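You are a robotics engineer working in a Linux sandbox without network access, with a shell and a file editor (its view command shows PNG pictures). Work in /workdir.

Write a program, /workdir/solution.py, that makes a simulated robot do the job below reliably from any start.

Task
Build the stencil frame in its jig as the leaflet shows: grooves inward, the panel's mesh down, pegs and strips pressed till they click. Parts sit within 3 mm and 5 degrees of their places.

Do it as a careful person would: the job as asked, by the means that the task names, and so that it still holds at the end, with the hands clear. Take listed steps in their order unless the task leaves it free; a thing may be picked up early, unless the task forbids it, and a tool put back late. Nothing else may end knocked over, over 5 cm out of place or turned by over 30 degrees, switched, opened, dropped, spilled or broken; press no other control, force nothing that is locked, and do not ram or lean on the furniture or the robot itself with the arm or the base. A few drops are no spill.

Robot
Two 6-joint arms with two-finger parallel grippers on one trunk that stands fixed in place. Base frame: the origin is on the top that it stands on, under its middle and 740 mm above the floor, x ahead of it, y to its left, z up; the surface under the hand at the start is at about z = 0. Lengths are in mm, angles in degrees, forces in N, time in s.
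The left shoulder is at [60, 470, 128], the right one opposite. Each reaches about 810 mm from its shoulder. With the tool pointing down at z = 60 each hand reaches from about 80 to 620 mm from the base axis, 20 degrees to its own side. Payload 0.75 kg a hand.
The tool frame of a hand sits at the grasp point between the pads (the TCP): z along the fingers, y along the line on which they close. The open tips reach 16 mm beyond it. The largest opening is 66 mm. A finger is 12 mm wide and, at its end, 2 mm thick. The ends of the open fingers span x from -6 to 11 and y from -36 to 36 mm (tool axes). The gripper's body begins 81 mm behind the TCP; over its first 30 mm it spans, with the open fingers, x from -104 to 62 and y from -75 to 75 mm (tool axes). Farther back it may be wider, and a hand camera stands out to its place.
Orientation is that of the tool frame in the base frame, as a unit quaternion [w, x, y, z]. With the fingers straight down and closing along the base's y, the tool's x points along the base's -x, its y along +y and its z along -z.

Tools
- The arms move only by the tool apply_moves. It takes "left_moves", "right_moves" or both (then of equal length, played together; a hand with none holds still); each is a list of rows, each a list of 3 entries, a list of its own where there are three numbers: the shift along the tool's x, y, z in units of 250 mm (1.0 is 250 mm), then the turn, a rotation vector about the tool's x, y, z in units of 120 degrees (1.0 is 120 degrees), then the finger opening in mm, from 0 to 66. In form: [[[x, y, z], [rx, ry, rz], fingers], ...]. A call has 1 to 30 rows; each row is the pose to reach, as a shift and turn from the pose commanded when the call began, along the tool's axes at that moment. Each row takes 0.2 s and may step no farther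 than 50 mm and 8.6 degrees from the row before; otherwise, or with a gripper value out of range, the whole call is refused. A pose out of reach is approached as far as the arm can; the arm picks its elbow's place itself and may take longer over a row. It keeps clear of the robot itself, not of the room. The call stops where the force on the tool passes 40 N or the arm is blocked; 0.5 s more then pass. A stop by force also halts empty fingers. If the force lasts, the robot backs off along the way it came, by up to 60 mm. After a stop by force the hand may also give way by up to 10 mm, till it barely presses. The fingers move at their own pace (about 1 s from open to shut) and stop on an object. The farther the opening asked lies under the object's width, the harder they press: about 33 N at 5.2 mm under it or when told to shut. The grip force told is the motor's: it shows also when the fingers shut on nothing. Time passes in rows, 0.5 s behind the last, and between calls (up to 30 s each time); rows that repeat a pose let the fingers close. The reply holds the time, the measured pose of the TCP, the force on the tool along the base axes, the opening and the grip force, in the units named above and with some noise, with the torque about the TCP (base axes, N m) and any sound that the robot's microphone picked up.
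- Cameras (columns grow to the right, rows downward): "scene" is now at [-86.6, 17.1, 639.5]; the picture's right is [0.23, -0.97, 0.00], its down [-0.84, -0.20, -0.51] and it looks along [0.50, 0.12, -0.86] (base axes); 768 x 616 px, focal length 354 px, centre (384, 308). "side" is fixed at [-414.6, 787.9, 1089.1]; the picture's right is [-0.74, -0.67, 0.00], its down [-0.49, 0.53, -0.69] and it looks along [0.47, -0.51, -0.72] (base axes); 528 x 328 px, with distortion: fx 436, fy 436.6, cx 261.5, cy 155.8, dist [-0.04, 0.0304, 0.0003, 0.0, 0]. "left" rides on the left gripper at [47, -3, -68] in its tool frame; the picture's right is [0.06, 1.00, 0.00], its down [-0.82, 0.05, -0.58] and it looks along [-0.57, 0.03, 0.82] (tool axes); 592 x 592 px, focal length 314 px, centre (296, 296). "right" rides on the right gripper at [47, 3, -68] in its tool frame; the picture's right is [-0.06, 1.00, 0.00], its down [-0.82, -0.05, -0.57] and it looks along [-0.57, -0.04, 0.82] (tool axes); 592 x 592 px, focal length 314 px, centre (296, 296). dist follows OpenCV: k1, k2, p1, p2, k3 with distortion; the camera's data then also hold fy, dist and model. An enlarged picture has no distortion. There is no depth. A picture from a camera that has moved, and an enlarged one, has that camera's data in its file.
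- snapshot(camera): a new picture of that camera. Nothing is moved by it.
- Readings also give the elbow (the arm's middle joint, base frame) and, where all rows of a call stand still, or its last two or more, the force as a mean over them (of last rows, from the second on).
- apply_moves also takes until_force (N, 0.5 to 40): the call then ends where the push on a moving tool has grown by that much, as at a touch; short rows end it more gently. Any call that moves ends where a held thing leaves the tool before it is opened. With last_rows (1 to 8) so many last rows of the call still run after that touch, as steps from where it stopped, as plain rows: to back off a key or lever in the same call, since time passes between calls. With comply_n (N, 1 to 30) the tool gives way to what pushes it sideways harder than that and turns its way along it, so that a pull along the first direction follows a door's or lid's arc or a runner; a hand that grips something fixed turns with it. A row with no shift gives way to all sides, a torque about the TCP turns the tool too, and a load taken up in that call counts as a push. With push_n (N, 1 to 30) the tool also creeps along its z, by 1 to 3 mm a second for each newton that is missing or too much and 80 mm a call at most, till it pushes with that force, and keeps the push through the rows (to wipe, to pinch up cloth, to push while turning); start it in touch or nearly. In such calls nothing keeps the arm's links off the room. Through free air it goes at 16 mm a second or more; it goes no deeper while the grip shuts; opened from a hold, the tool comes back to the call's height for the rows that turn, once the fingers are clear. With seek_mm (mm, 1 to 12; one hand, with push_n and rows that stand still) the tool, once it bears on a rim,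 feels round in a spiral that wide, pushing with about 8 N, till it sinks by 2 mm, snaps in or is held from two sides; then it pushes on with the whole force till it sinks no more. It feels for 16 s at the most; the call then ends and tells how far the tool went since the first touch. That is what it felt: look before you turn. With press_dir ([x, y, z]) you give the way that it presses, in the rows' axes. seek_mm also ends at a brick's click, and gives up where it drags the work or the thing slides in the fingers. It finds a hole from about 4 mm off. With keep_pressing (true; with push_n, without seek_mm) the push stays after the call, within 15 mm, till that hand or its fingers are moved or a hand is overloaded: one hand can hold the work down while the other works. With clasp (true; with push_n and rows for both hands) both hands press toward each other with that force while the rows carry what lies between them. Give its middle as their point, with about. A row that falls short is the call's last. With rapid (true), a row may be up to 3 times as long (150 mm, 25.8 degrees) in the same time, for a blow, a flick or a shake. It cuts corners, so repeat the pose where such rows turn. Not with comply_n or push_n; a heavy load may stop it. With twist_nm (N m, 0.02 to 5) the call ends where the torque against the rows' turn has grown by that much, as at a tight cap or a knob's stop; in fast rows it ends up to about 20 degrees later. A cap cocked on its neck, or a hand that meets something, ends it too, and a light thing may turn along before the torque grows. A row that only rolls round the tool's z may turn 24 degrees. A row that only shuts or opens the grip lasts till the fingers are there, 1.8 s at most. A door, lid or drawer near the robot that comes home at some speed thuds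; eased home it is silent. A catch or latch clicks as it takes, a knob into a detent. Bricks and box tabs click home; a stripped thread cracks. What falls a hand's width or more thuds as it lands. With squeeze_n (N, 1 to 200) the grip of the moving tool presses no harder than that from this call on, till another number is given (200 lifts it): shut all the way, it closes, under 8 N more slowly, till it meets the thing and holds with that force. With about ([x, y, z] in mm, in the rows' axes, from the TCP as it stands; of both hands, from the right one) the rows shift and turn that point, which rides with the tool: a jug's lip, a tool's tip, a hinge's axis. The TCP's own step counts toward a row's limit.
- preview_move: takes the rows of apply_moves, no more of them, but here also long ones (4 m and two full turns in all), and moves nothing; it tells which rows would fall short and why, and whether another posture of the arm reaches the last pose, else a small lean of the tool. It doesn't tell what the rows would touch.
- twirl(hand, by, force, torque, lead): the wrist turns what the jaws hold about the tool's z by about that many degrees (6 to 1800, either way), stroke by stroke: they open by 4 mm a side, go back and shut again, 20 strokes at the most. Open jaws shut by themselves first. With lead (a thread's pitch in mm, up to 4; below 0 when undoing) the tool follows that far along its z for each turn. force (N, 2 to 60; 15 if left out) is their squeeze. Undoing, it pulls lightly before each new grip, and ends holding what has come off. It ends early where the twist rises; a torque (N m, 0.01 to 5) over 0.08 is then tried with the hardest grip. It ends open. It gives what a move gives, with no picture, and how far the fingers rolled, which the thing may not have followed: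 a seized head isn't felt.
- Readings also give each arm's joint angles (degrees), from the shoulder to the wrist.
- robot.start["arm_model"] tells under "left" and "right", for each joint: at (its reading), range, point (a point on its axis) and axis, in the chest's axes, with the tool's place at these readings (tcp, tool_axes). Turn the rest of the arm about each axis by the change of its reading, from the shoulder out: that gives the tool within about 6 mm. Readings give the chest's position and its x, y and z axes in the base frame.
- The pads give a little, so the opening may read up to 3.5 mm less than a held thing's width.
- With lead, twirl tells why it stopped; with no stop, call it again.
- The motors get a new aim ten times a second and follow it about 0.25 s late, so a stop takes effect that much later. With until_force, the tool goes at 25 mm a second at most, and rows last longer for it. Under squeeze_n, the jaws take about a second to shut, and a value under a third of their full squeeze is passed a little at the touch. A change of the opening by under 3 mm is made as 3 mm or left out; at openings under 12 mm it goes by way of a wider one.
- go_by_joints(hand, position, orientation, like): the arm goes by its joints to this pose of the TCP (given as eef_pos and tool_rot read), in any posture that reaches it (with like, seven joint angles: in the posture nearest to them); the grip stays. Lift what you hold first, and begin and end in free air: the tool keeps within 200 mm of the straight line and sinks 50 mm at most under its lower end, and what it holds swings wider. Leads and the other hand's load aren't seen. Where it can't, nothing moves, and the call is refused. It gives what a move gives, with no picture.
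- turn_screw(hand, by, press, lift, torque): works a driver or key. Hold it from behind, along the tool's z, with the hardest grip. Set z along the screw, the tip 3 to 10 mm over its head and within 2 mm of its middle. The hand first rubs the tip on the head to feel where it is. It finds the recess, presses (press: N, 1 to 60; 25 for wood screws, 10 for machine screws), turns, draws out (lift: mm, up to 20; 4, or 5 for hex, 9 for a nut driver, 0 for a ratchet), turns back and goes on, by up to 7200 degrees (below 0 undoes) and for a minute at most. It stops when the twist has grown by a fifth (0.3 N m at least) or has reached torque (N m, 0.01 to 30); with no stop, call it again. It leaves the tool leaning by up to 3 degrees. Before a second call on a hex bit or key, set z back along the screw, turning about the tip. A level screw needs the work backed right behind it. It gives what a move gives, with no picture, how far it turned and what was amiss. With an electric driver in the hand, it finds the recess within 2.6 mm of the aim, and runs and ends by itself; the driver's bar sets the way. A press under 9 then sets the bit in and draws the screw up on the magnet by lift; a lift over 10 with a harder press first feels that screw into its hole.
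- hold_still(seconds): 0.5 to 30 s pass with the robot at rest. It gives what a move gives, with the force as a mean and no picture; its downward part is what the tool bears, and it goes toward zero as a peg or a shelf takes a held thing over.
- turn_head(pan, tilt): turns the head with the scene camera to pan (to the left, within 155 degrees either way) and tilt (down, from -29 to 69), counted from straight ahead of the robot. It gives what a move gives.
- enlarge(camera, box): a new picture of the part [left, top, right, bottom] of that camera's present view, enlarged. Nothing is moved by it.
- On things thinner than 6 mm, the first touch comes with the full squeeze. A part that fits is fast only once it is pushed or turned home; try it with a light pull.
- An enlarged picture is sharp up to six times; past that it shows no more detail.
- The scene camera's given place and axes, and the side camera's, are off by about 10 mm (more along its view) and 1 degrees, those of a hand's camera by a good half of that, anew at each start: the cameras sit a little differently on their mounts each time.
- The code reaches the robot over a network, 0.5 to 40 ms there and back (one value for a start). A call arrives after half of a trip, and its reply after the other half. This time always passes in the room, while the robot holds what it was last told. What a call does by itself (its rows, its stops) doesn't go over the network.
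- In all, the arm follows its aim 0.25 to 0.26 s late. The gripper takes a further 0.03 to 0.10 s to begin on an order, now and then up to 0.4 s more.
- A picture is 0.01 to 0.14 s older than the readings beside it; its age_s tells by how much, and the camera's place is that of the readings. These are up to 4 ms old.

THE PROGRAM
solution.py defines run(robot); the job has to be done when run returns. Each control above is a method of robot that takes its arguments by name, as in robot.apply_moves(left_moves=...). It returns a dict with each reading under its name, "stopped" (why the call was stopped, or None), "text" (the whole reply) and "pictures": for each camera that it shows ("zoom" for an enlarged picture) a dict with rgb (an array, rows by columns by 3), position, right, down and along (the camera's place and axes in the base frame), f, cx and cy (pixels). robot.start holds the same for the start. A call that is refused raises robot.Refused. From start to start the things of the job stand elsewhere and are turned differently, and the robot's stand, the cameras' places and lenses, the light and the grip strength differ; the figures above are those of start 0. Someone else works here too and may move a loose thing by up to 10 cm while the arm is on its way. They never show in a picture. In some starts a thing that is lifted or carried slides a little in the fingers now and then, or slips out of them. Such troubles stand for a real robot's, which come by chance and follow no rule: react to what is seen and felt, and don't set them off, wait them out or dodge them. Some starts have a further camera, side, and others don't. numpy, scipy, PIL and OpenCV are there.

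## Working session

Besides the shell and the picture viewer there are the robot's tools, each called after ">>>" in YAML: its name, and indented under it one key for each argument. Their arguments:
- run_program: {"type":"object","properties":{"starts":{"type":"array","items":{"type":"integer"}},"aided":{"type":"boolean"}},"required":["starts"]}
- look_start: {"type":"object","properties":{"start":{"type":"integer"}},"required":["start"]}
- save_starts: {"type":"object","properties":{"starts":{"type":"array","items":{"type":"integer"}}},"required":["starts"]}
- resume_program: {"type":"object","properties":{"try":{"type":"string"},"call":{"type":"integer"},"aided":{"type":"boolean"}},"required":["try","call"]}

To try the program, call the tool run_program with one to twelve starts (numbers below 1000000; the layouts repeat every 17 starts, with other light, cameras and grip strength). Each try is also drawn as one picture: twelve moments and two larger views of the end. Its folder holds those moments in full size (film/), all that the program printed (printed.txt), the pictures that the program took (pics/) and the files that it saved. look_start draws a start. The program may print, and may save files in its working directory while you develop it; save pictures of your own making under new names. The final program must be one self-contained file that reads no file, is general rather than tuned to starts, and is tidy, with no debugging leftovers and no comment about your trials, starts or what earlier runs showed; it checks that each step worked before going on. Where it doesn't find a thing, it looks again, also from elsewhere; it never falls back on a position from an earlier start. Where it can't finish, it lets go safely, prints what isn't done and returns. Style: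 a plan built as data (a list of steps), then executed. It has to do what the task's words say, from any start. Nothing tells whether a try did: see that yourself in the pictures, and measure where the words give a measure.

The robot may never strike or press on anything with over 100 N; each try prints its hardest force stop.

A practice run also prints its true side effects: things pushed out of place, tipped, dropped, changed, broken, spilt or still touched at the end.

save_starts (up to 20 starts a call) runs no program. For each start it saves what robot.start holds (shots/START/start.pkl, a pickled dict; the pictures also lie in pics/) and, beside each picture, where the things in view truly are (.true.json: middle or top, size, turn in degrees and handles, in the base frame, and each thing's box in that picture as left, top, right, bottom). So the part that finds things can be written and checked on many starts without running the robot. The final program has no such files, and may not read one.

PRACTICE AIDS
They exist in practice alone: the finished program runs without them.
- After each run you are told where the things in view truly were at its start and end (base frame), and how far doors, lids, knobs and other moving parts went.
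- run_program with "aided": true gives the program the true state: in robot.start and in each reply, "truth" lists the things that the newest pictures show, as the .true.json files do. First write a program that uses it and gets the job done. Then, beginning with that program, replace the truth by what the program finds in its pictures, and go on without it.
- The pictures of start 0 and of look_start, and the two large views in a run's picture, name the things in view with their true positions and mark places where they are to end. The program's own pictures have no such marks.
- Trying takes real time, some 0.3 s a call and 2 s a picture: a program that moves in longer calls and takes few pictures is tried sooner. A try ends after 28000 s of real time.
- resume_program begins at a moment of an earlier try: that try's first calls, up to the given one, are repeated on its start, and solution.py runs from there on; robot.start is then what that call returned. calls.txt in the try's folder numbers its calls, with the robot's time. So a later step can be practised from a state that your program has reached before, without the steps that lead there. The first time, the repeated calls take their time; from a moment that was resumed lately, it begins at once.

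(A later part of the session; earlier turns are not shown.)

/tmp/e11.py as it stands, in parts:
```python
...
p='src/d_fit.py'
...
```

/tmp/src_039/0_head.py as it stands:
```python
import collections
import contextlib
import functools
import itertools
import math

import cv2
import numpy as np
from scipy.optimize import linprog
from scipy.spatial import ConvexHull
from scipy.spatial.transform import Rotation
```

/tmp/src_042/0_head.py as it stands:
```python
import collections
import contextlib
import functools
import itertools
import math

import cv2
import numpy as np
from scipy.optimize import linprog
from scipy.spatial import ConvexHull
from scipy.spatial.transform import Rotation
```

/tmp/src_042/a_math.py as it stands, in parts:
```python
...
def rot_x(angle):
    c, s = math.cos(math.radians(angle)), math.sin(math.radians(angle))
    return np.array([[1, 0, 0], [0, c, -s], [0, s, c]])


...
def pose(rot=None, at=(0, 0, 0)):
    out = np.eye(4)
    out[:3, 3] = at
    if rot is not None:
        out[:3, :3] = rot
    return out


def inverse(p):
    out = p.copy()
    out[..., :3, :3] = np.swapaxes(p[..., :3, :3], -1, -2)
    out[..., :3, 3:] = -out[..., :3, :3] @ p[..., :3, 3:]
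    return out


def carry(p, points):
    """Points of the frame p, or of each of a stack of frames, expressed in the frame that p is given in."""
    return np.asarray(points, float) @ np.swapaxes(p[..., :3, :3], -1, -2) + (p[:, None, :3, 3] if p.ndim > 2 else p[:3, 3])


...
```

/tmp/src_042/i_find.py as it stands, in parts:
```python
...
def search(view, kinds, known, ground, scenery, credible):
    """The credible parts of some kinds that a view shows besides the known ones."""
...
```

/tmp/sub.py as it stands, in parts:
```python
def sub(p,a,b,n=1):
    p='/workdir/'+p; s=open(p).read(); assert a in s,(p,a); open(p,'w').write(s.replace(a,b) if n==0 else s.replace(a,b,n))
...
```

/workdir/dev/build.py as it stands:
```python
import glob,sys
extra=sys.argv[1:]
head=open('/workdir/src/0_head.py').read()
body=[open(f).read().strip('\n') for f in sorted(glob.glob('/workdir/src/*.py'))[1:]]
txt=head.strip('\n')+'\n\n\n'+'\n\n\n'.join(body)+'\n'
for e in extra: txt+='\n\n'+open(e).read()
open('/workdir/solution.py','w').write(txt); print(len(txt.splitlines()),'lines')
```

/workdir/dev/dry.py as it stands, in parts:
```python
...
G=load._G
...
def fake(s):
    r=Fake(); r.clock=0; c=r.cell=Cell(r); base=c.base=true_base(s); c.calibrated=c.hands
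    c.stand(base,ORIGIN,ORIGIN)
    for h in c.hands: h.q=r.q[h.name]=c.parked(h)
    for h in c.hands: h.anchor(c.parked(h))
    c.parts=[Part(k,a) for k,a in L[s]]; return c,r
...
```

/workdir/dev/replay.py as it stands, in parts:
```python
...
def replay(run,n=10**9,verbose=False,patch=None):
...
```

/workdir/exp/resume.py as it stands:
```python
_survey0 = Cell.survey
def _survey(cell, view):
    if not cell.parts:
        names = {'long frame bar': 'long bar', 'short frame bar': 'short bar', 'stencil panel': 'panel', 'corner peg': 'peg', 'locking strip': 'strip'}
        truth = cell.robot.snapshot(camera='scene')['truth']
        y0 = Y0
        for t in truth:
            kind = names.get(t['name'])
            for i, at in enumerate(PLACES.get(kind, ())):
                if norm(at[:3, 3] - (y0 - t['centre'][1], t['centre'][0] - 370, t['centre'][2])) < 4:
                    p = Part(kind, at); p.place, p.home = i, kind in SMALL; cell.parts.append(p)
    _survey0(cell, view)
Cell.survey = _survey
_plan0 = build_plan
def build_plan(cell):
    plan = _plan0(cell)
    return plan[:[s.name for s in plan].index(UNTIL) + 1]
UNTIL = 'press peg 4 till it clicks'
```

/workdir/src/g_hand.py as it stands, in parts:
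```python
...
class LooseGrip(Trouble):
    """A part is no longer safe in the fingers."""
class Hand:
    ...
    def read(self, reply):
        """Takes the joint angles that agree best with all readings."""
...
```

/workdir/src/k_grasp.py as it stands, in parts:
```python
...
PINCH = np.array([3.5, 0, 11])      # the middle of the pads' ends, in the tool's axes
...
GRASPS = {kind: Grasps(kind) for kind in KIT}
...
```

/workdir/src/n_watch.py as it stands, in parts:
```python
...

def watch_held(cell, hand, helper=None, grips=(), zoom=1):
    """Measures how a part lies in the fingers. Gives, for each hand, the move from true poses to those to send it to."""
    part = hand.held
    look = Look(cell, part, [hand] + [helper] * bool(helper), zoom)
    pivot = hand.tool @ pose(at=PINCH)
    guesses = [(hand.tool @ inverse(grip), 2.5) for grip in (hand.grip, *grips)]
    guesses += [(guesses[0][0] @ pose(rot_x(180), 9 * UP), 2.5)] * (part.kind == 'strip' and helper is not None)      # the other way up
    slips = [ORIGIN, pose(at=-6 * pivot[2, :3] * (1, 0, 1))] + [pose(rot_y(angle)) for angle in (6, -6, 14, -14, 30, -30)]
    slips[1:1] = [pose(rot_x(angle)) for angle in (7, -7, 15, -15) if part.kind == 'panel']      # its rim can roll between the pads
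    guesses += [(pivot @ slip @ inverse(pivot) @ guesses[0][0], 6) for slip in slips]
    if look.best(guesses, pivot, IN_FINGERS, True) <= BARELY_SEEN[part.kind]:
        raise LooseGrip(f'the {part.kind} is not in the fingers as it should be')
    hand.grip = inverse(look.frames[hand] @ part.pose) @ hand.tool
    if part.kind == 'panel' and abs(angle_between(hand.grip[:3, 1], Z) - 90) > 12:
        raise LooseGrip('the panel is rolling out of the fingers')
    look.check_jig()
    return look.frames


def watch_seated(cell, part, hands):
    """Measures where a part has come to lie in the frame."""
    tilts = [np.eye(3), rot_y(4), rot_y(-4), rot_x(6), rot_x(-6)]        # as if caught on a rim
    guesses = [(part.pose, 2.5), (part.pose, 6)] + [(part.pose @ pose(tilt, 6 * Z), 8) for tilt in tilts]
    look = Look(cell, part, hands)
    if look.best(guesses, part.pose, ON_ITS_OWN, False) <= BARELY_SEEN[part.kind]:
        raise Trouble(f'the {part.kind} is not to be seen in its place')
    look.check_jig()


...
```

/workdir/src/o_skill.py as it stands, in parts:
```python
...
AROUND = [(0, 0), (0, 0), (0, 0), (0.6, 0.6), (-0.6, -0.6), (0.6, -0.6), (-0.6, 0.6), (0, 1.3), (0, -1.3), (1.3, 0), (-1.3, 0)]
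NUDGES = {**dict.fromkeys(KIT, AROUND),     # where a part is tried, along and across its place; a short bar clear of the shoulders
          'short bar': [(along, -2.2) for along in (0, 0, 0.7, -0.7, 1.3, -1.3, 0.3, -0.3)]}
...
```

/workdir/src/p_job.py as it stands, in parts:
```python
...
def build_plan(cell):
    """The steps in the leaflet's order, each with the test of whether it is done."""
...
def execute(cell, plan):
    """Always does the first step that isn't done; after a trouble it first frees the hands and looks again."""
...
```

>>> resume_program:
  try: "043_start219"
  call: 420
  aided: true

```text
start 219: the program ran to its end; ended at 2842 s after 1284 calls; force stops 0; side effects: none; picture: runs/044_start219/film.png
truly, at the start (base frame, mm): long frame bar middle [174.0, 241.0, 16.0], turned -71.0 degrees; short frame bar middle [448.0, -415.0, 19.0], turned -90.0 degrees; long frame bar middle [299.0, 180.0, 19.0], turned -90.0 degrees; short frame bar middle [510.0, -415.0, 19.0], turned -90.0 degrees; stencil panel middle [487.0, 229.0, 19.0], turned 47.0 degrees; corner peg middle [142.0, -291.0, 9.0], turned 134.0 degrees; corner peg middle [551.0, -399.0, 9.0], turned 4.0 degrees; corner peg middle [374.0, -415.0, 18.0], turned -86.0 degrees; corner peg middle [267.0, -523.0, 18.0], turned -178.0 degrees; locking strip middle [295.0, -355.0, 21.0], turned -90.0 degrees; locking strip middle [373.0, -558.0, 18.0], turned -155.0 degrees; locking strip middle [576.0, -459.0, 9.0], turned -2.0 degrees; locking strip middle [249.0, -595.0, 8.0], turned -78.0 degrees; locking strip middle [376.0, -320.0, 20.0], turned 62.0 degrees; locking strip middle [369.0, -475.0, 17.0], turned 87.0 degrees; frame parts board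 middle [370.0, -120.0, 12.0], turned -90.0 degrees
truly, at the end (base frame, mm): long frame bar middle [453.0, -120.0, 33.0], turned 90.0 degrees; short frame bar middle [370.0, -233.0, 33.0], turned 0.0 degrees; long frame bar middle [287.0, -120.0, 33.0], turned -90.0 degrees; short frame bar middle [370.0, -7.0, 33.0], turned 180.0 degrees; stencil panel middle [371.0, -120.0, 33.0], turned 90.0 degrees; corner peg middle [287.0, -233.0, 41.0], turned 139.0 degrees; corner peg middle [454.0, -233.0, 40.0], turned 97.0 degrees; corner peg middle [288.0, -7.0, 40.0], turned -141.0 degrees; corner peg middle [453.0, -7.0, 40.0], turned -24.0 degrees; locking strip middle [295.0, -355.0, 21.0], turned -90.0 degrees; locking strip middle [373.0, -558.0, 18.0], turned -155.0 degrees; locking strip middle [576.0, -459.0, 9.0], turned -2.0 degrees; locking strip middle [249.0, -595.0, 8.0], turned -78.0 degrees; locking strip middle [375.0, -319.0, 20.0], turned 63.0 degrees; locking strip middle [369.0, -475.0, 17.0], turned 87.0 degrees
seat panel 1: there is no way to take a panel
seat panel 1: there is no way to take a panel
seat panel 1: a panel is nowhere to be seen
seat panel 1: a panel is nowhere to be seen
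seat panel 1: a panel is nowhere to be seen
seat panel 1: a panel is nowhere to be seen
seat panel 1: a panel is nowhere to be seen
seat panel 1: a panel is nowhere to be seen
seat panel 1: a panel is nowhere to be seen
seat panel 1: a panel is nowhere to be seen
seat panel 1: a panel is nowhere to be seen
seat panel 1: a panel is nowhere to be seen
seat panel 1: a panel is nowhere to be seen
seat panel 1: a panel is nowhere to be seen
seat panel 1: a panel is nowhere to be seen
```

```bash
cd /workdir; grep -v "there \|bars \[\]\|around\|calibrated\|slid " runs/044_start219/out.txt | cut -c1-170 | awk '/^    fit/{n++; if(n>2) next} !/^    fit/{n=0} {print}' | head -64
```

```text
STEP find the jig and the parts 0 730.3 104
  survey 8 [('panel', [-349, 116, 19], 0.81), ('strip', [235, -75, 20], 0.93), ('strip', [200, 5, 19], 0.89), ('strip', [339, 206, 8], 0.75), ('strip', [438, 3, 17], 0.75
STEP calibrate the left arm 13 733.7 316
STEP calibrate the right arm 43 788.6 360
STEP seat panel 1 76 849.1 364
  pick panel [-348.89  116.31   19.07] tilt 0.04 cost 5.95 [('left', 10.5, 24.5, 30)]
    lying panel [-0.51  0.57 -0.45  0.19 -0.34  0.01] 0.89 #1@79
    reach 0.36 [-0.22 -0.29  0.32 -0.27 -0.59  0.4 ]
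    close 10.5 10.0 28.1
    fit [ 0.45 -0.08  0.52 -0.17 -0.7   0.45] [(114, 0.89)] cam 0.0 rest 0 0.0 #2@87
  plan left 2.28 -5.72 0 [('left', 10.0, 30)]
    helper 228.06
    fit [-0.59 -0.08 -1.16  1.07  0.74 -0.69] [(112, 0.95), (220, 0.79)] cam 0.66 rest 430 0.82 #3@93
    hover 1.04 [-0.33 -0.53 -1.86 -0.33  0.32 -0.12]
    enter -5.85 [-0.54 -0.69  9.65 -0.32  0.69 -0.44] [-0.65 -0.71]
    fit [ 0.1   0.08  0.11 -0.14  0.04  0.2 ] [(112, 0.99), (220, 0.78)] cam 0.73 rest 457 0.86 #4@99
    level 0.58
    lay 1.12 [-0.    0.69  0.57  0.26 -0.08  0.18] 10.5
    fit [-0.05 -0.48  0.22 -0.22  0.02 -0.05] [(220, 0.94), (220, 0.65)] cam 0.65 rest 849 0.83 #5@105
    seated 0.6 0.52 [ 0.05  0.48  0.22  0.22 -0.02 -0.05]
ROUND 0 105
  survey 8 [('panel', [0, 1, 32], 0.81), ('strip', [235, -75, 20], 0.93), ('strip', [200, 5, 19], 0.89), ('strip', [339, 206, 8], 0.75), ('strip', [438, 3, 17], 0.75), ('
STEP seat panel 1 115 899.1 447
  examine panel [ 0.29  0.61 32.5 ] [0.03 0.1  0.09 0.22 0.05 0.04] [0.0, 0.73, 0.73, 0.73] #6@122
  survey 9 [('strip', [235, -75, 20], 0.93), ('strip', [200, 5, 19], 0.89), ('strip', [339, 206, 8], 0.75), ('strip', [438, 3, 17], 0.75), ('strip', [475, -122, 8], 0.72)
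ROUND 1 131
  survey 8 [('strip', [235, -75, 20], 0.93), ('strip', [200, 5, 19], 0.89), ('strip', [339, 206, 8], 0.75), ('strip', [438, 3, 17], 0.75), ('strip', [475, -122, 8], 0.72)
STEP seat panel 1 139 919.1 447
  examine panel [ 0.19  0.63 32.5 ] [ 0.05 -0.02 -0.11  0.07 -0.02  0.04] [0.0, 0.77, 0.77, 0.77] #7@147
  survey 8 [('strip', [235, -75, 20], 0.93), ('strip', [200, 5, 19], 0.89), ('strip', [339, 206, 8], 0.75), ('strip', [438, 3, 17], 0.75), ('strip', [475, -122, 8], 0.72)
STEP seat panel 1 157 950.1 447
  survey 8 [('strip', [235, -75, 20], 0.93), ('strip', [200, 5, 19], 0.89), ('strip', [339, 206, 8], 0.75), ('strip', [438, 3, 17], 0.75), ('strip', [475, -122, 8], 0.72)
  examine panel [-16.25   3.36  52.46] [-6.51  1.42  7.21  1.38 -0.4  -0.07] [0.0, 0.11, 0.15, 0.23] #8@180
  survey 8 [('strip', [235, -75, 20], 0.93), ('strip', [200, 5, 19], 0.89), ('strip', [339, 206, 8], 0.75), ('strip', [438, 3, 17], 0.75), ('strip', [475, -122, 8], 0.72)
STEP seat panel 1 249 1113.5 502
  survey 8 [('strip', [235, -75, 20], 0.93), ('strip', [200, 5, 19], 0.89), ('strip', [339, 206, 8], 0.75), ('strip', [438, 3, 17], 0.75), ('strip', [475, -122, 8], 0.72)
  examine panel [22.55  3.06 30.22] [-0.08 -2.05  3.03 -0.19  1.05 -0.92] [0.0, 0.24, 0.33, 0.23] #9@280
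  survey 8 [('strip', [235, -75, 20], 0.93), ('strip', [200, 5, 19], 0.89), ('strip', [339, 206, 8], 0.75), ('strip', [438, 3, 17], 0.75), ('strip', [475, -122, 8], 0.72)
STEP seat panel 1 339 1264.9 505
  survey 8 [('strip', [235, -75, 20], 0.93), ('strip', [200, 5, 19], 0.89), ('strip', [339, 206, 8], 0.75), ('strip', [438, 3, 17], 0.75), ('strip', [475, -122, 8], 0.72)
  survey 8 [('strip', [235, -75, 20], 0.93), ('strip', [200, 5, 19], 0.89), ('strip', [339, 206, 8], 0.75), ('strip', [438, 3, 17], 0.75), ('strip', [475, -122, 8], 0.72)
STEP seat panel 1 421 1399.3 513
  survey 8 [('strip', [235, -75, 20], 0.93), ('strip', [200, 5, 19], 0.89), ('strip', [339, 206, 8], 0.75), ('strip', [438, 3, 17], 0.75), ('strip', [475, -122, 8], 0.72)
  survey 8 [('strip', [235, -75, 20], 0.93), ('strip', [200, 5, 19], 0.89), ('strip', [339, 206, 8], 0.75), ('strip', [438, 3, 17], 0.75), ('strip', [475, -122, 8], 0.72)
STEP seat panel 1 503 1531.7 513
  survey 8 [('strip', [235, -75, 20], 0.93), ('strip', [200, 5, 19], 0.89), ('strip', [339, 206, 8], 0.75), ('strip', [438, 3, 17], 0.75), ('strip', [475, -122, 8], 0.72)
  examine panel [38.69 51.49 55.15] [ -4.14 -11.66   8.6   -3.32   3.55   0.34] [0.0, 0.1, 0.13, 0.09] #10@529
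  examine panel [13.17 17.6  52.69] [-1.84 -6.15  1.58 -2.81 -1.25  0.73] [0.0, 0.12, 0.16, 0.13] #11@539
  survey 8 [('strip', [235, -75, 20], 0.93), ('strip', [200, 5, 19], 0.89), ('strip', [339, 206, 8], 0.75), ('strip', [438, 3, 17], 0.75), ('strip', [475, -122, 8], 0.72)
STEP seat panel 1 602 1705.1 514
  survey 8 [('strip', [235, -75, 20], 0.93), ('strip', [200, 5, 19], 0.89), ('strip', [339, 206, 8], 0.75), ('strip', [438, 3, 17], 0.75), ('strip', [475, -122, 8], 0.72)
  examine panel [-26.1  -11.52  54.75] [-1.51  0.69 -1.26  1.54  0.01 -0.07] [0.0, 0.21, 0.18, 0.18] #12@625
  survey 8 [('strip', [235, -75, 20], 0.93), ('strip', [200, 5, 19], 0.89), ('strip', [339, 206, 8], 0.75), ('strip', [438, 3, 17], 0.75), ('strip', [475, -122, 8], 0.72)
STEP seat panel 1 693 1863.0 514
  survey 8 [('strip', [235, -75, 20], 0.93), ('strip', [200, 5, 19], 0.89), ('strip', [339, 206, 8], 0.75), ('strip', [438, 3, 17], 0.75), ('strip', [475, -122, 8], 0.72)
  examine panel [10.25 -1.26 43.82] [-5.91  1.17  4.66 -2.13  1.3   0.56] [0.0, 0.16, 0.15, 0.22] #13@713
  survey 8 [('strip', [235, -75, 20], 0.93), ('strip', [200, 5, 19], 0.89), ('strip', [339, 206, 8], 0.75), ('strip', [438, 3, 17], 0.75), ('strip', [475, -122, 8], 0.72)
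STEP seat panel 1 784 2016.2 514
  survey 8 [('strip', [235, -75, 20], 0.93), ('strip', [200, 5, 19], 0.89), ('strip', [339, 206, 8], 0.75), ('strip', [438, 3, 17], 0.75), ('strip', [475, -122, 8], 0.72)
  survey 8 [('strip', [235, -75, 20], 0.93), ('strip', [200, 5, 19], 0.89), ('strip', [339, 206, 8], 0.75), ('strip', [438, 3, 17], 0.75), ('strip', [475, -122, 8], 0.72)
STEP seat panel 1 866 2145.2 514
  survey 8 [('strip', [235, -75, 20], 0.93), ('strip', [200, 5, 19], 0.89), ('strip', [339, 206, 8], 0.75), ('strip', [438, 3, 17], 0.75), ('strip', [475, -122, 8], 0.72)
  examine panel [  8.72 -21.1   56.24] [-1.49 -2.26  1.05 -4.99  0.33  0.18] [0.0, 0.15, 0.15, 0.17] #14@899
  survey 8 [('strip', [235, -75, 20], 0.93), ('strip', [200, 5, 19], 0.89), ('strip', [339, 206, 8], 0.75), ('strip', [438, 3, 17], 0.75), ('strip', [475, -122, 8], 0.72)
```

```bash
cd /workdir && cat > exp/panel_loop.py <<'E'
Y0, UNTIL = -120, 'seat panel 1'
PATIENCE = 4
_g = GRASPS['panel']; _short = np.abs(carry(_g.grips, PINCH[None])[:, 0, 0]) > 90; _costs = _g.costs.copy()
_g.costs = _costs - 20 * _short; NUDGES['panel'] = [(2.5, 2.5), (-2.5, 2.5)] * 5
_free0 = free_hands
def free_hands(cell):
    _g.costs = _costs; NUDGES['panel'] = AROUND
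    _free0(cell)
E
python3 dev/build.py exp/resume.py exp/panel_loop.py exp/log.py
```

```text
2999 lines
```

>>> resume_program:
  try: "043_start219"
  call: 420
  aided: true

```text
start 219: the program ran to its end; ended at 947 s after 137 calls; force stops 0; side effects: none; picture: runs/045_start219/film.png
truly, at the start (base frame, mm): long frame bar middle [174.0, 241.0, 16.0], turned -71.0 degrees; short frame bar middle [448.0, -415.0, 19.0], turned -90.0 degrees; long frame bar middle [299.0, 180.0, 19.0], turned -90.0 degrees; short frame bar middle [510.0, -415.0, 19.0], turned -90.0 degrees; stencil panel middle [487.0, 229.0, 19.0], turned 47.0 degrees; corner peg middle [142.0, -291.0, 9.0], turned 134.0 degrees; corner peg middle [551.0, -399.0, 9.0], turned 4.0 degrees; corner peg middle [374.0, -415.0, 18.0], turned -86.0 degrees; corner peg middle [267.0, -523.0, 18.0], turned -178.0 degrees; locking strip middle [295.0, -355.0, 21.0], turned -90.0 degrees; locking strip middle [373.0, -558.0, 18.0], turned -155.0 degrees; locking strip middle [576.0, -459.0, 9.0], turned -2.0 degrees; locking strip middle [249.0, -595.0, 8.0], turned -78.0 degrees; locking strip middle [376.0, -320.0, 20.0], turned 62.0 degrees; locking strip middle [369.0, -475.0, 17.0], turned 87.0 degrees; frame parts board middle [370.0, -120.0, 12.0], turned -90.0 degrees
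truly, at the end (base frame, mm): long frame bar middle [453.0, -121.0, 33.0], turned 90.0 degrees; short frame bar middle [369.0, -233.0, 33.0], turned 0.0 degrees; long frame bar middle [286.0, -119.0, 33.0], turned -90.0 degrees; short frame bar middle [370.0, -7.0, 33.0], turned 180.0 degrees; stencil panel middle [370.0, -120.0, 33.0], turned -90.0 degrees; corner peg middle [286.0, -232.0, 41.0], turned 139.0 degrees; corner peg middle [453.0, -234.0, 40.0], turned 96.0 degrees; corner peg middle [286.0, -6.0, 40.0], turned -141.0 degrees; corner peg middle [453.0, -8.0, 40.0], turned -25.0 degrees; locking strip middle [295.0, -355.0, 21.0], turned -90.0 degrees; locking strip middle [373.0, -558.0, 18.0], turned -155.0 degrees; locking strip middle [576.0, -459.0, 9.0], turned -2.0 degrees; locking strip middle [249.0, -595.0, 8.0], turned -78.0 degrees; locking strip middle [375.0, -319.0, 20.0], turned 64.0 degrees; locking strip middle [369.0, -475.0, 17.0], turned 87.0 degrees; frame jig middle [370.0, -120.0, 21.0], turned -90.0 degrees
seat panel 1: the panel is not in the fingers as it should be
The frame is built.
```

```bash
cd /workdir; grep -v "there \|bars \[\]\|around\|calibrated\|hover" runs/045_start219/out.txt | cut -c1-150 | awk '/^    fit/{n++; if(n>4) next} !/^    fit/{n=0} {print}' | sed -n 5,75p
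```

```text
STEP seat panel 1 76 849.4 362
  pick panel [-348.97  116.47   18.89] tilt 0.01 cost -9.45 [('left', 10.5, 24.5, 0), ('right', 10.5, 22.5, 12)]
    lying panel [-0.44 -0.12 -0.03 -0.14  0.1  -0.01] 0.97 #1@78
    reach 0.49 [-0.38 -0.32 -0.33 -0.31  0.34  0.  ]
    close 10.5 10.2 28.1
    fit [ 0.15  0.09  0.58 -4.02 -0.39  0.43] [(103, 0.94)] cam 0.0 rest 0 0.0 #2@86
  plan left 5.37 -2.85 0 [('left', 10.2, 4), ('right', 10.5, 0)]
    fit [-3.36  0.34 -4.18 -1.22  5.84 -0.09] [(103, 0.55), (220, 0.15)] cam 0.21 rest 0 0.0 #3@91
    fit [-4.49 -0.53 -2.56  0.16  5.48  0.91] [(100, 0.4), (220, 0.13)] cam 0.24 rest 0 0.0 #4@91
    fit [-2.27 -0.72  1.64  1.46 -6.4   1.4 ] [(93, 0.3), (208, 0.21)] cam 0.62 rest 0 0.0 #5@91
    fit [ 3.89  0.16  2.11  0.8  -4.22 -0.7 ] [(125, 0.39), (220, 0.11)] cam 0.7 rest 0 0.0 #6@91
TROUBLE seat panel 1 the panel is not in the fingers as it should be 91 [('fit_part', 2756), ('bring', 2731), ('hand_over', 2541), ('watch_held', 2342
    fit [-3.08  0.37 -4.8  -1.47  5.83 -0.16] [(101, 0.54)] cam 0.0 rest 0 0.0 #16@94
    fit [-1.24  0.44 -6.71 -1.39  1.99 -0.32] [(107, 0.56)] cam 0.0 rest 0 0.0 #17@94
    fit [ 0.16  0.18 -2.34 -5.35 -2.37 -0.67] [(98, 0.49)] cam 0.0 rest 0 0.0 #18@94
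    fit [ 5.68 -0.24 -4.04 -1.8  -4.2   1.17] [(130, 0.34)] cam 0.0 rest 0 0.0 #19@94
  set down panel [-268.97   -1.74   20.5 ] [-0. -0.  1.]
    slid 1 0.84 [ 0.01 -0.05 -0.04]
    slid 1 0.88 [-0.02 -0.01  0.  ]
  survey 8 [('strip', [235, -75, 20], 0.93), ('strip', [200, 6, 19], 0.89), ('strip', [339, 206, 8], 0.75), ('strip', [438, 3, 17], 0.75), ('strip', [
STEP seat panel 1 108 902.9 594
  pick panel [-271.2     0.21   18.59] tilt 0.08 cost 5.95 [('left', 10.5, 24.5, 30)]
    lying panel [-0.26 -0.77 -0.39 -0.01  0.25 -0.01] 0.96 #21@110
    reach 0.92 [ 0.78  0.48 -0.27  0.73 -0.01  0.37]
    close 10.5 10.0 27.6
    fit [-0.1   0.03 -0.02  0.6  -0.31  0.03] [(112, 0.91)] cam 0.0 rest 0 0.0 #22@117
  plan left 3.7 -4.3 0 [('left', 10.0, 30)]
    helper 227.72
    fit [-0.    0.01  0.21  0.13  0.07 -0.06] [(112, 0.95), (220, 0.81)] cam 0.93 rest 420 0.84 #23@123
    seek bar short bar 1 0.2 0.21 16.52 [ 0.01  2.21 -0.4 ] [-2.42  2.27 -1.53]
    enter -5.82 [-0.7  -0.24  9.68 -0.01  0.23 -0.14] [-0.73 -0.2 ]
    fit [-0.04  0.05  0.    0.14  0.08 -0.06] [(112, 0.96), (220, 0.79)] cam 0.95 rest 479 0.86 #24@129
    seek bar short bar 1 0.84 0.85 71.05 [ 0.44  2.35 -0.73] [ 0.28  2.27 -1.01]
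    level 0.22
    lay 0.6 [-0.38  0.03 -1.21 -0.19  0.04  0.05] 10.5
    fit [ 0.13  0.18  0.18  0.11 -0.   -0.19] [(220, 0.96), (220, 0.74)] cam 0.75 rest 890 0.82 #25@137
    seek bar short bar 1 0.63 0.63 234.62 [-0.78 -0.73 -0.43] [-1.02 -0.73  0.49]
    seated 0.65 0.32 [ 0.13  0.18  0.18  0.11 -0.   -0.19]
END calls 137 clock 946.8 wall 225.34 cpu 34.93 MB 594
```

```bash
cd /workdir && export OMP_NUM_THREADS=1; grep -n "@91" runs/045_start219/out.txt | cut -c1-130 | tail -9; python3 -c "
import cv2,numpy as np
a=cv2.imread('runs/045_start219/fit003.jpg');b=cv2.imread('runs/045_start219/fit002.jpg')
cv2.imwrite('/tmp/a.png',np.hstack([b,a]))"; cat > /tmp/t.py <<'E'
import sys; sys.argv+=['-f']; sys.path.insert(0,'/workdir/dev')
from dry import *
_w=G['watch_held']; N=collections.Counter()
def w(cell,hand,*a,**k):
    N[hand.held.kind]+=1
    if N[hand.held.kind] in (2,3,6,7): raise LooseGrip('test')
    return _w(cell,hand,*a,**k)
G['watch_held']=w; s0=G['say']; G['say']=lambda *a: print(*a) if 'left where' in a[0] or 'set down' in a[0] else s0(*a) if a[0]=='TROUBLE' and str(a[2])!='test' else 0
c,r=fake(15); plan=build_plan(c); execute(c,plan); print([p.name for p in plan if not p.done()])
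E
timeout 300 python3 /tmp/t.py | head -30
```

```text
25:    fit [-6.64 -0.04  4.02 -0.79 -3.25  0.47] [(83, 0.37), (201, 0.17)] cam 1.42 rest 0 0.0 #7@91
26:    fit [-5.34  0.33  1.17 -1.66  6.25 -0.27] [(173, 0.32), (220, 0.27)] cam 2.04 rest 0 0.0 #8@91
27:    fit [-0.43 -0.3   5.43  1.39 -2.88 -0.72] [(114, 0.43), (220, 0.17)] cam 0.63 rest 0 0.0 #9@91
28:    fit [-4.38  0.33 -2.63 -0.57  3.53 -0.22] [(103, 0.52), (220, 0.22)] cam 0.35 rest 0 0.0 #10@91
29:    fit [-5.1   0.56 -7.49 -3.9  10.72 -0.47] [(108, 0.55), (220, 0.22)] cam 0.36 rest 0 0.0 #11@91
30:    fit [ 0.7  -0.18  2.67  4.44  5.29 -0.89] [(109, 0.46), (220, 0.16)] cam 0.43 rest 0 0.0 #12@91
31:    fit [-1.34 -0.01 -4.31  1.57  5.26  0.08] [(92, 0.43), (220, 0.24)] cam 0.66 rest 0 0.0 #13@91
32:    fit [-0.6  -1.11 -2.62 -3.02  1.36  0.26] [(133, 0.35), (220, 0.2)] cam 0.39 rest 0 0.0 #14@91
33:    fit [-3.66 -0.26  3.21  2.5   3.85  1.01] [(100, 0.3), (220, 0.21)] cam 0.75 rest 0 0.0 #15@91
seat long bar 1: test
  left where it is -12.219508905169413
seat long bar 1: test
  left where it is -24.075653191726257
seat short bar 1: test
  left where it is -9.603802560460878
seat short bar 1: test
  left where it is -24.59156246270711
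seat peg 1: test
  set down peg [-142.5  -213.51   14.12] [-0.94  0.19 -0.28]
seat peg 1: test
  set down peg [ -99.35 -209.15   16.5 ] [0. 0. 1.]
seat panel 1: test
  left where it is -30.381716081648726
seat panel 1: test
  left where it is -41.18585825042899
seat strip 1: test
  set down strip [ -45.19 -225.64   10.  ] [ 0. -0.  1.]
seat strip 1: test
  set down strip [-103.61 -235.56   10.  ] [0. 0. 1.]
[]
```

View /tmp/a.png

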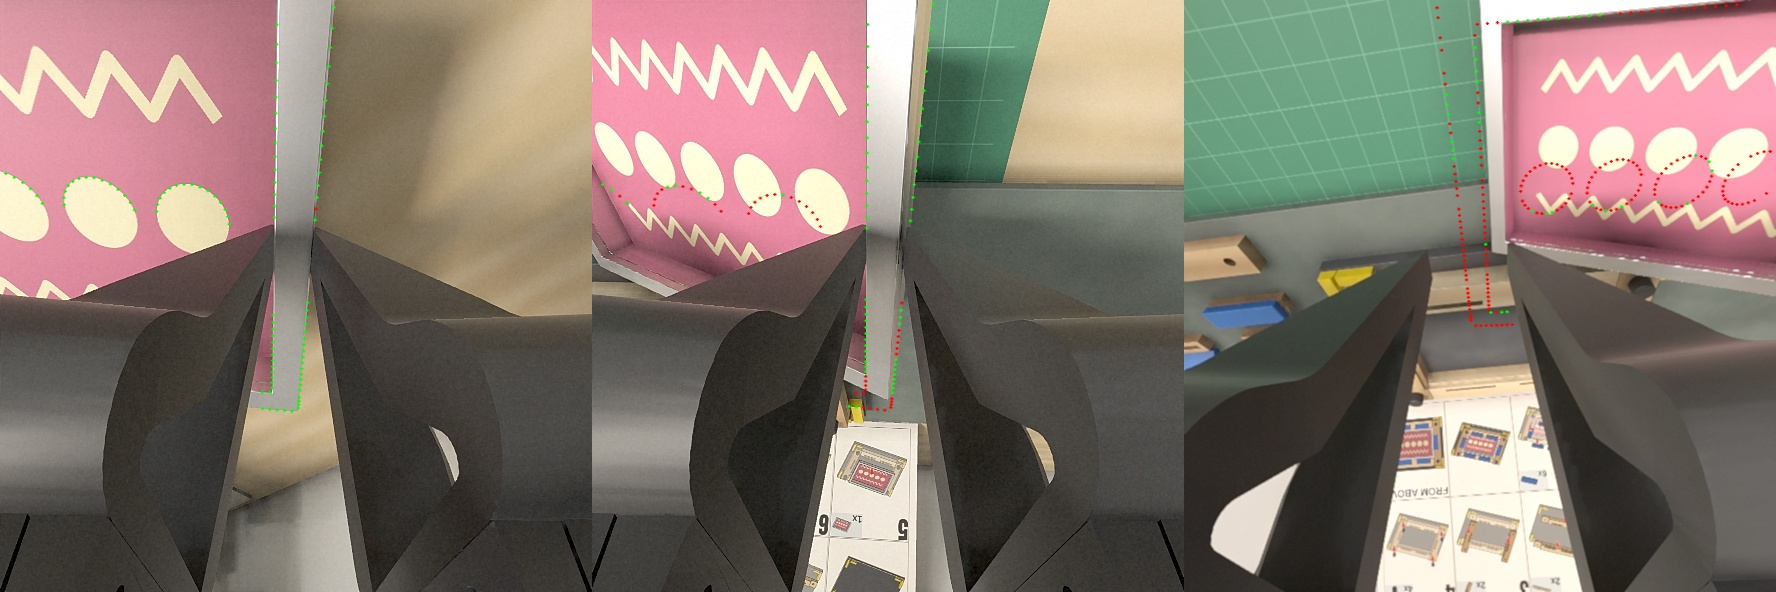

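```bash
cd /workdir && python3 - <<'E'
import glob,re,collections
L=collections.defaultdict(list)
for f in sorted(glob.glob('runs/0[234][0-9]_start*/out.txt')):
    kind='';run=f.split('/')[1]
    for l in open(f):
        if l.startswith('  pick '): kind=l.split()[1]
        if l.startswith('STEP press'): kind='press'
        m=re.search(r'fit \[(.*?)\] \[\((.*)\)\] cam ([\d.]+) rest (\d+) ([\d.]+) #(\d+)@(\d+)',l)
        if m and kind=='panel':
            own=eval('[('+m[2]+')]')
            L[run,m[7],len(own)].append(own[0][1])
for k in (1,2):
    a=sorted((max(v),r,n) for (r,n,c),v in L.items() if c==k); print(len(a),a[:18])
E
```

```text
177 [(0.18, '042_start203', '1075'), (0.3, '043_start219', '594'), (0.36, '042_start203', '667'), (0.39, '021_start32', '506'), (0.48, '043_start219', '518'), (0.67, '045_start219', '94'), (0.76, '033_start156', '1647'), (0.77, '033_start156', '1292'), (0.8, '042_start203', '944'), (0.82, '021_start33', '530'), (0.82, '024_start127', '508'), (0.83, '021_start42', '588'), (0.83, '043_start218', '472'), (0.84, '021_start32', '528'), (0.84, '023_start111', '384'), (0.84, '029_start141', '498'), (0.84, '030_start155', '471'), (0.84, '038_start176', '465')]
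577 [(0.23, '042_start203', '664'), (0.29, '043_start219', '591'), (0.33, '043_start219', '584'), (0.34, '021_start32', '503'), (0.45, '042_start203', '646'), (0.46, '043_start219', '515'), (0.49, '043_start219', '485'), (0.51, '043_start219', '492'), (0.55, '045_start219', '91'), (0.62, '042_start203', '982'), (0.7, '034_start162', '481'), (0.7, '038_start175', '445'), (0.73, '034_start156', '428'), (0.73, '034_start156', '437'), (0.78, '038_start174', '480'), (0.78, '042_start203', '637'), (0.8, '034_start156', '440'), (0.81, '021_start33', '472')]
```

```bash
cd /workdir && export OMP_NUM_THREADS=1 && python3 - <<'E'
import sys; sys.path.insert(0,'dev')
from sub import *
sub('src/n_watch.py','''    slips[1:1] = [pose(rot_x(angle)) for angle in (7, -7, 15, -15) if part.kind == 'panel']      # its rim can roll between the pads
''','''    if part.kind == 'panel':        # its rim can roll between the pads
        slips[1:1] = [pose(rot_x(angle * np.sign(inverse(hand.grip)[1, 3]))) for angle in (6, 12, 18, 24, 30, 36, -6)]
''')
E
cat > /tmp/r.py <<'E'
import sys; sys.path.insert(0,'/workdir/dev')
from replay import *
np.set_printoptions(precision=2,suppress=True,linewidth=170)
s=open('/workdir/src/n_watch.py').read(); s=s[s.index('def watch_held'):s.index('def watch_seated')]
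def patch(G):
    exec(s,G); G['say']=lambda *a:print(*[round(float(x),2) if isinstance(x,(float,np.floating)) else x for x in a]) if a[0] in ('    fit','TROUBLE','  left where it is') else 0
G,F=replay('045_start219',95,patch=patch)
E
timeout 550 python3 /tmp/r.py 2>&1 | tail -22 | cut -c1-160
```

```text
    fit [ 0.15  0.09  0.58 -4.02 -0.39  0.43] [(103, 0.94)] cam 0.0 rest 0 0.0 
    fit [-3.36  0.34 -4.18 -1.22  5.84 -0.09] [(103, 0.55), (220, 0.15)] cam 0.21 rest 0 0.0 
    fit [-4.49 -0.53 -2.56  0.16  5.48  0.91] [(100, 0.4), (220, 0.13)] cam 0.24 rest 0 0.0 
    fit [ 3.65  0.21  1.22 -0.52 -3.43 -0.68] [(123, 0.37), (220, 0.12)] cam 0.77 rest 0 0.0 
    fit [ 4.16  0.29  0.74  0.85 -3.86 -0.67] [(137, 0.32), (220, 0.2)] cam 1.92 rest 0 0.0 
    fit [-3.04  0.27  1.89 -2.48  3.82 -0.48] [(198, 0.3), (220, 0.8)] cam 1.88 rest 0 0.0 
    fit [ 0.09  0.2   2.5   1.33  3.6  -0.66] [(209, 0.94), (220, 0.89)] cam 0.15 rest 0 0.0 
seat panel 1: the panel is rolling out of the fingers
TROUBLE seat panel 1 the panel is rolling out of the fingers 91 [('fit_part', 2756), ('bring', 2731), ('hand_over', 2541), ('watch_held', 16)]
    fit [-0.   -0.02  0.05 -0.02  0.05  0.02] [(211, 0.95)] cam 0.0 rest 0 0.0 
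  left where it is -30.99
```

```bash
cd /workdir && python3 dev/final.py && cp solution.py /tmp/final_046.py && rm -rf /tmp/src_046 && cp -r src /tmp/src_046 && python3 dev/build.py exp/log.py
```

```text
2884 lines; longest 148
unused local panel_guesses {'bodies'}
unused local slot_guesses {'bodies'}
unused local stick_guesses {'bodies'}
undefined set()
2970 lines
```

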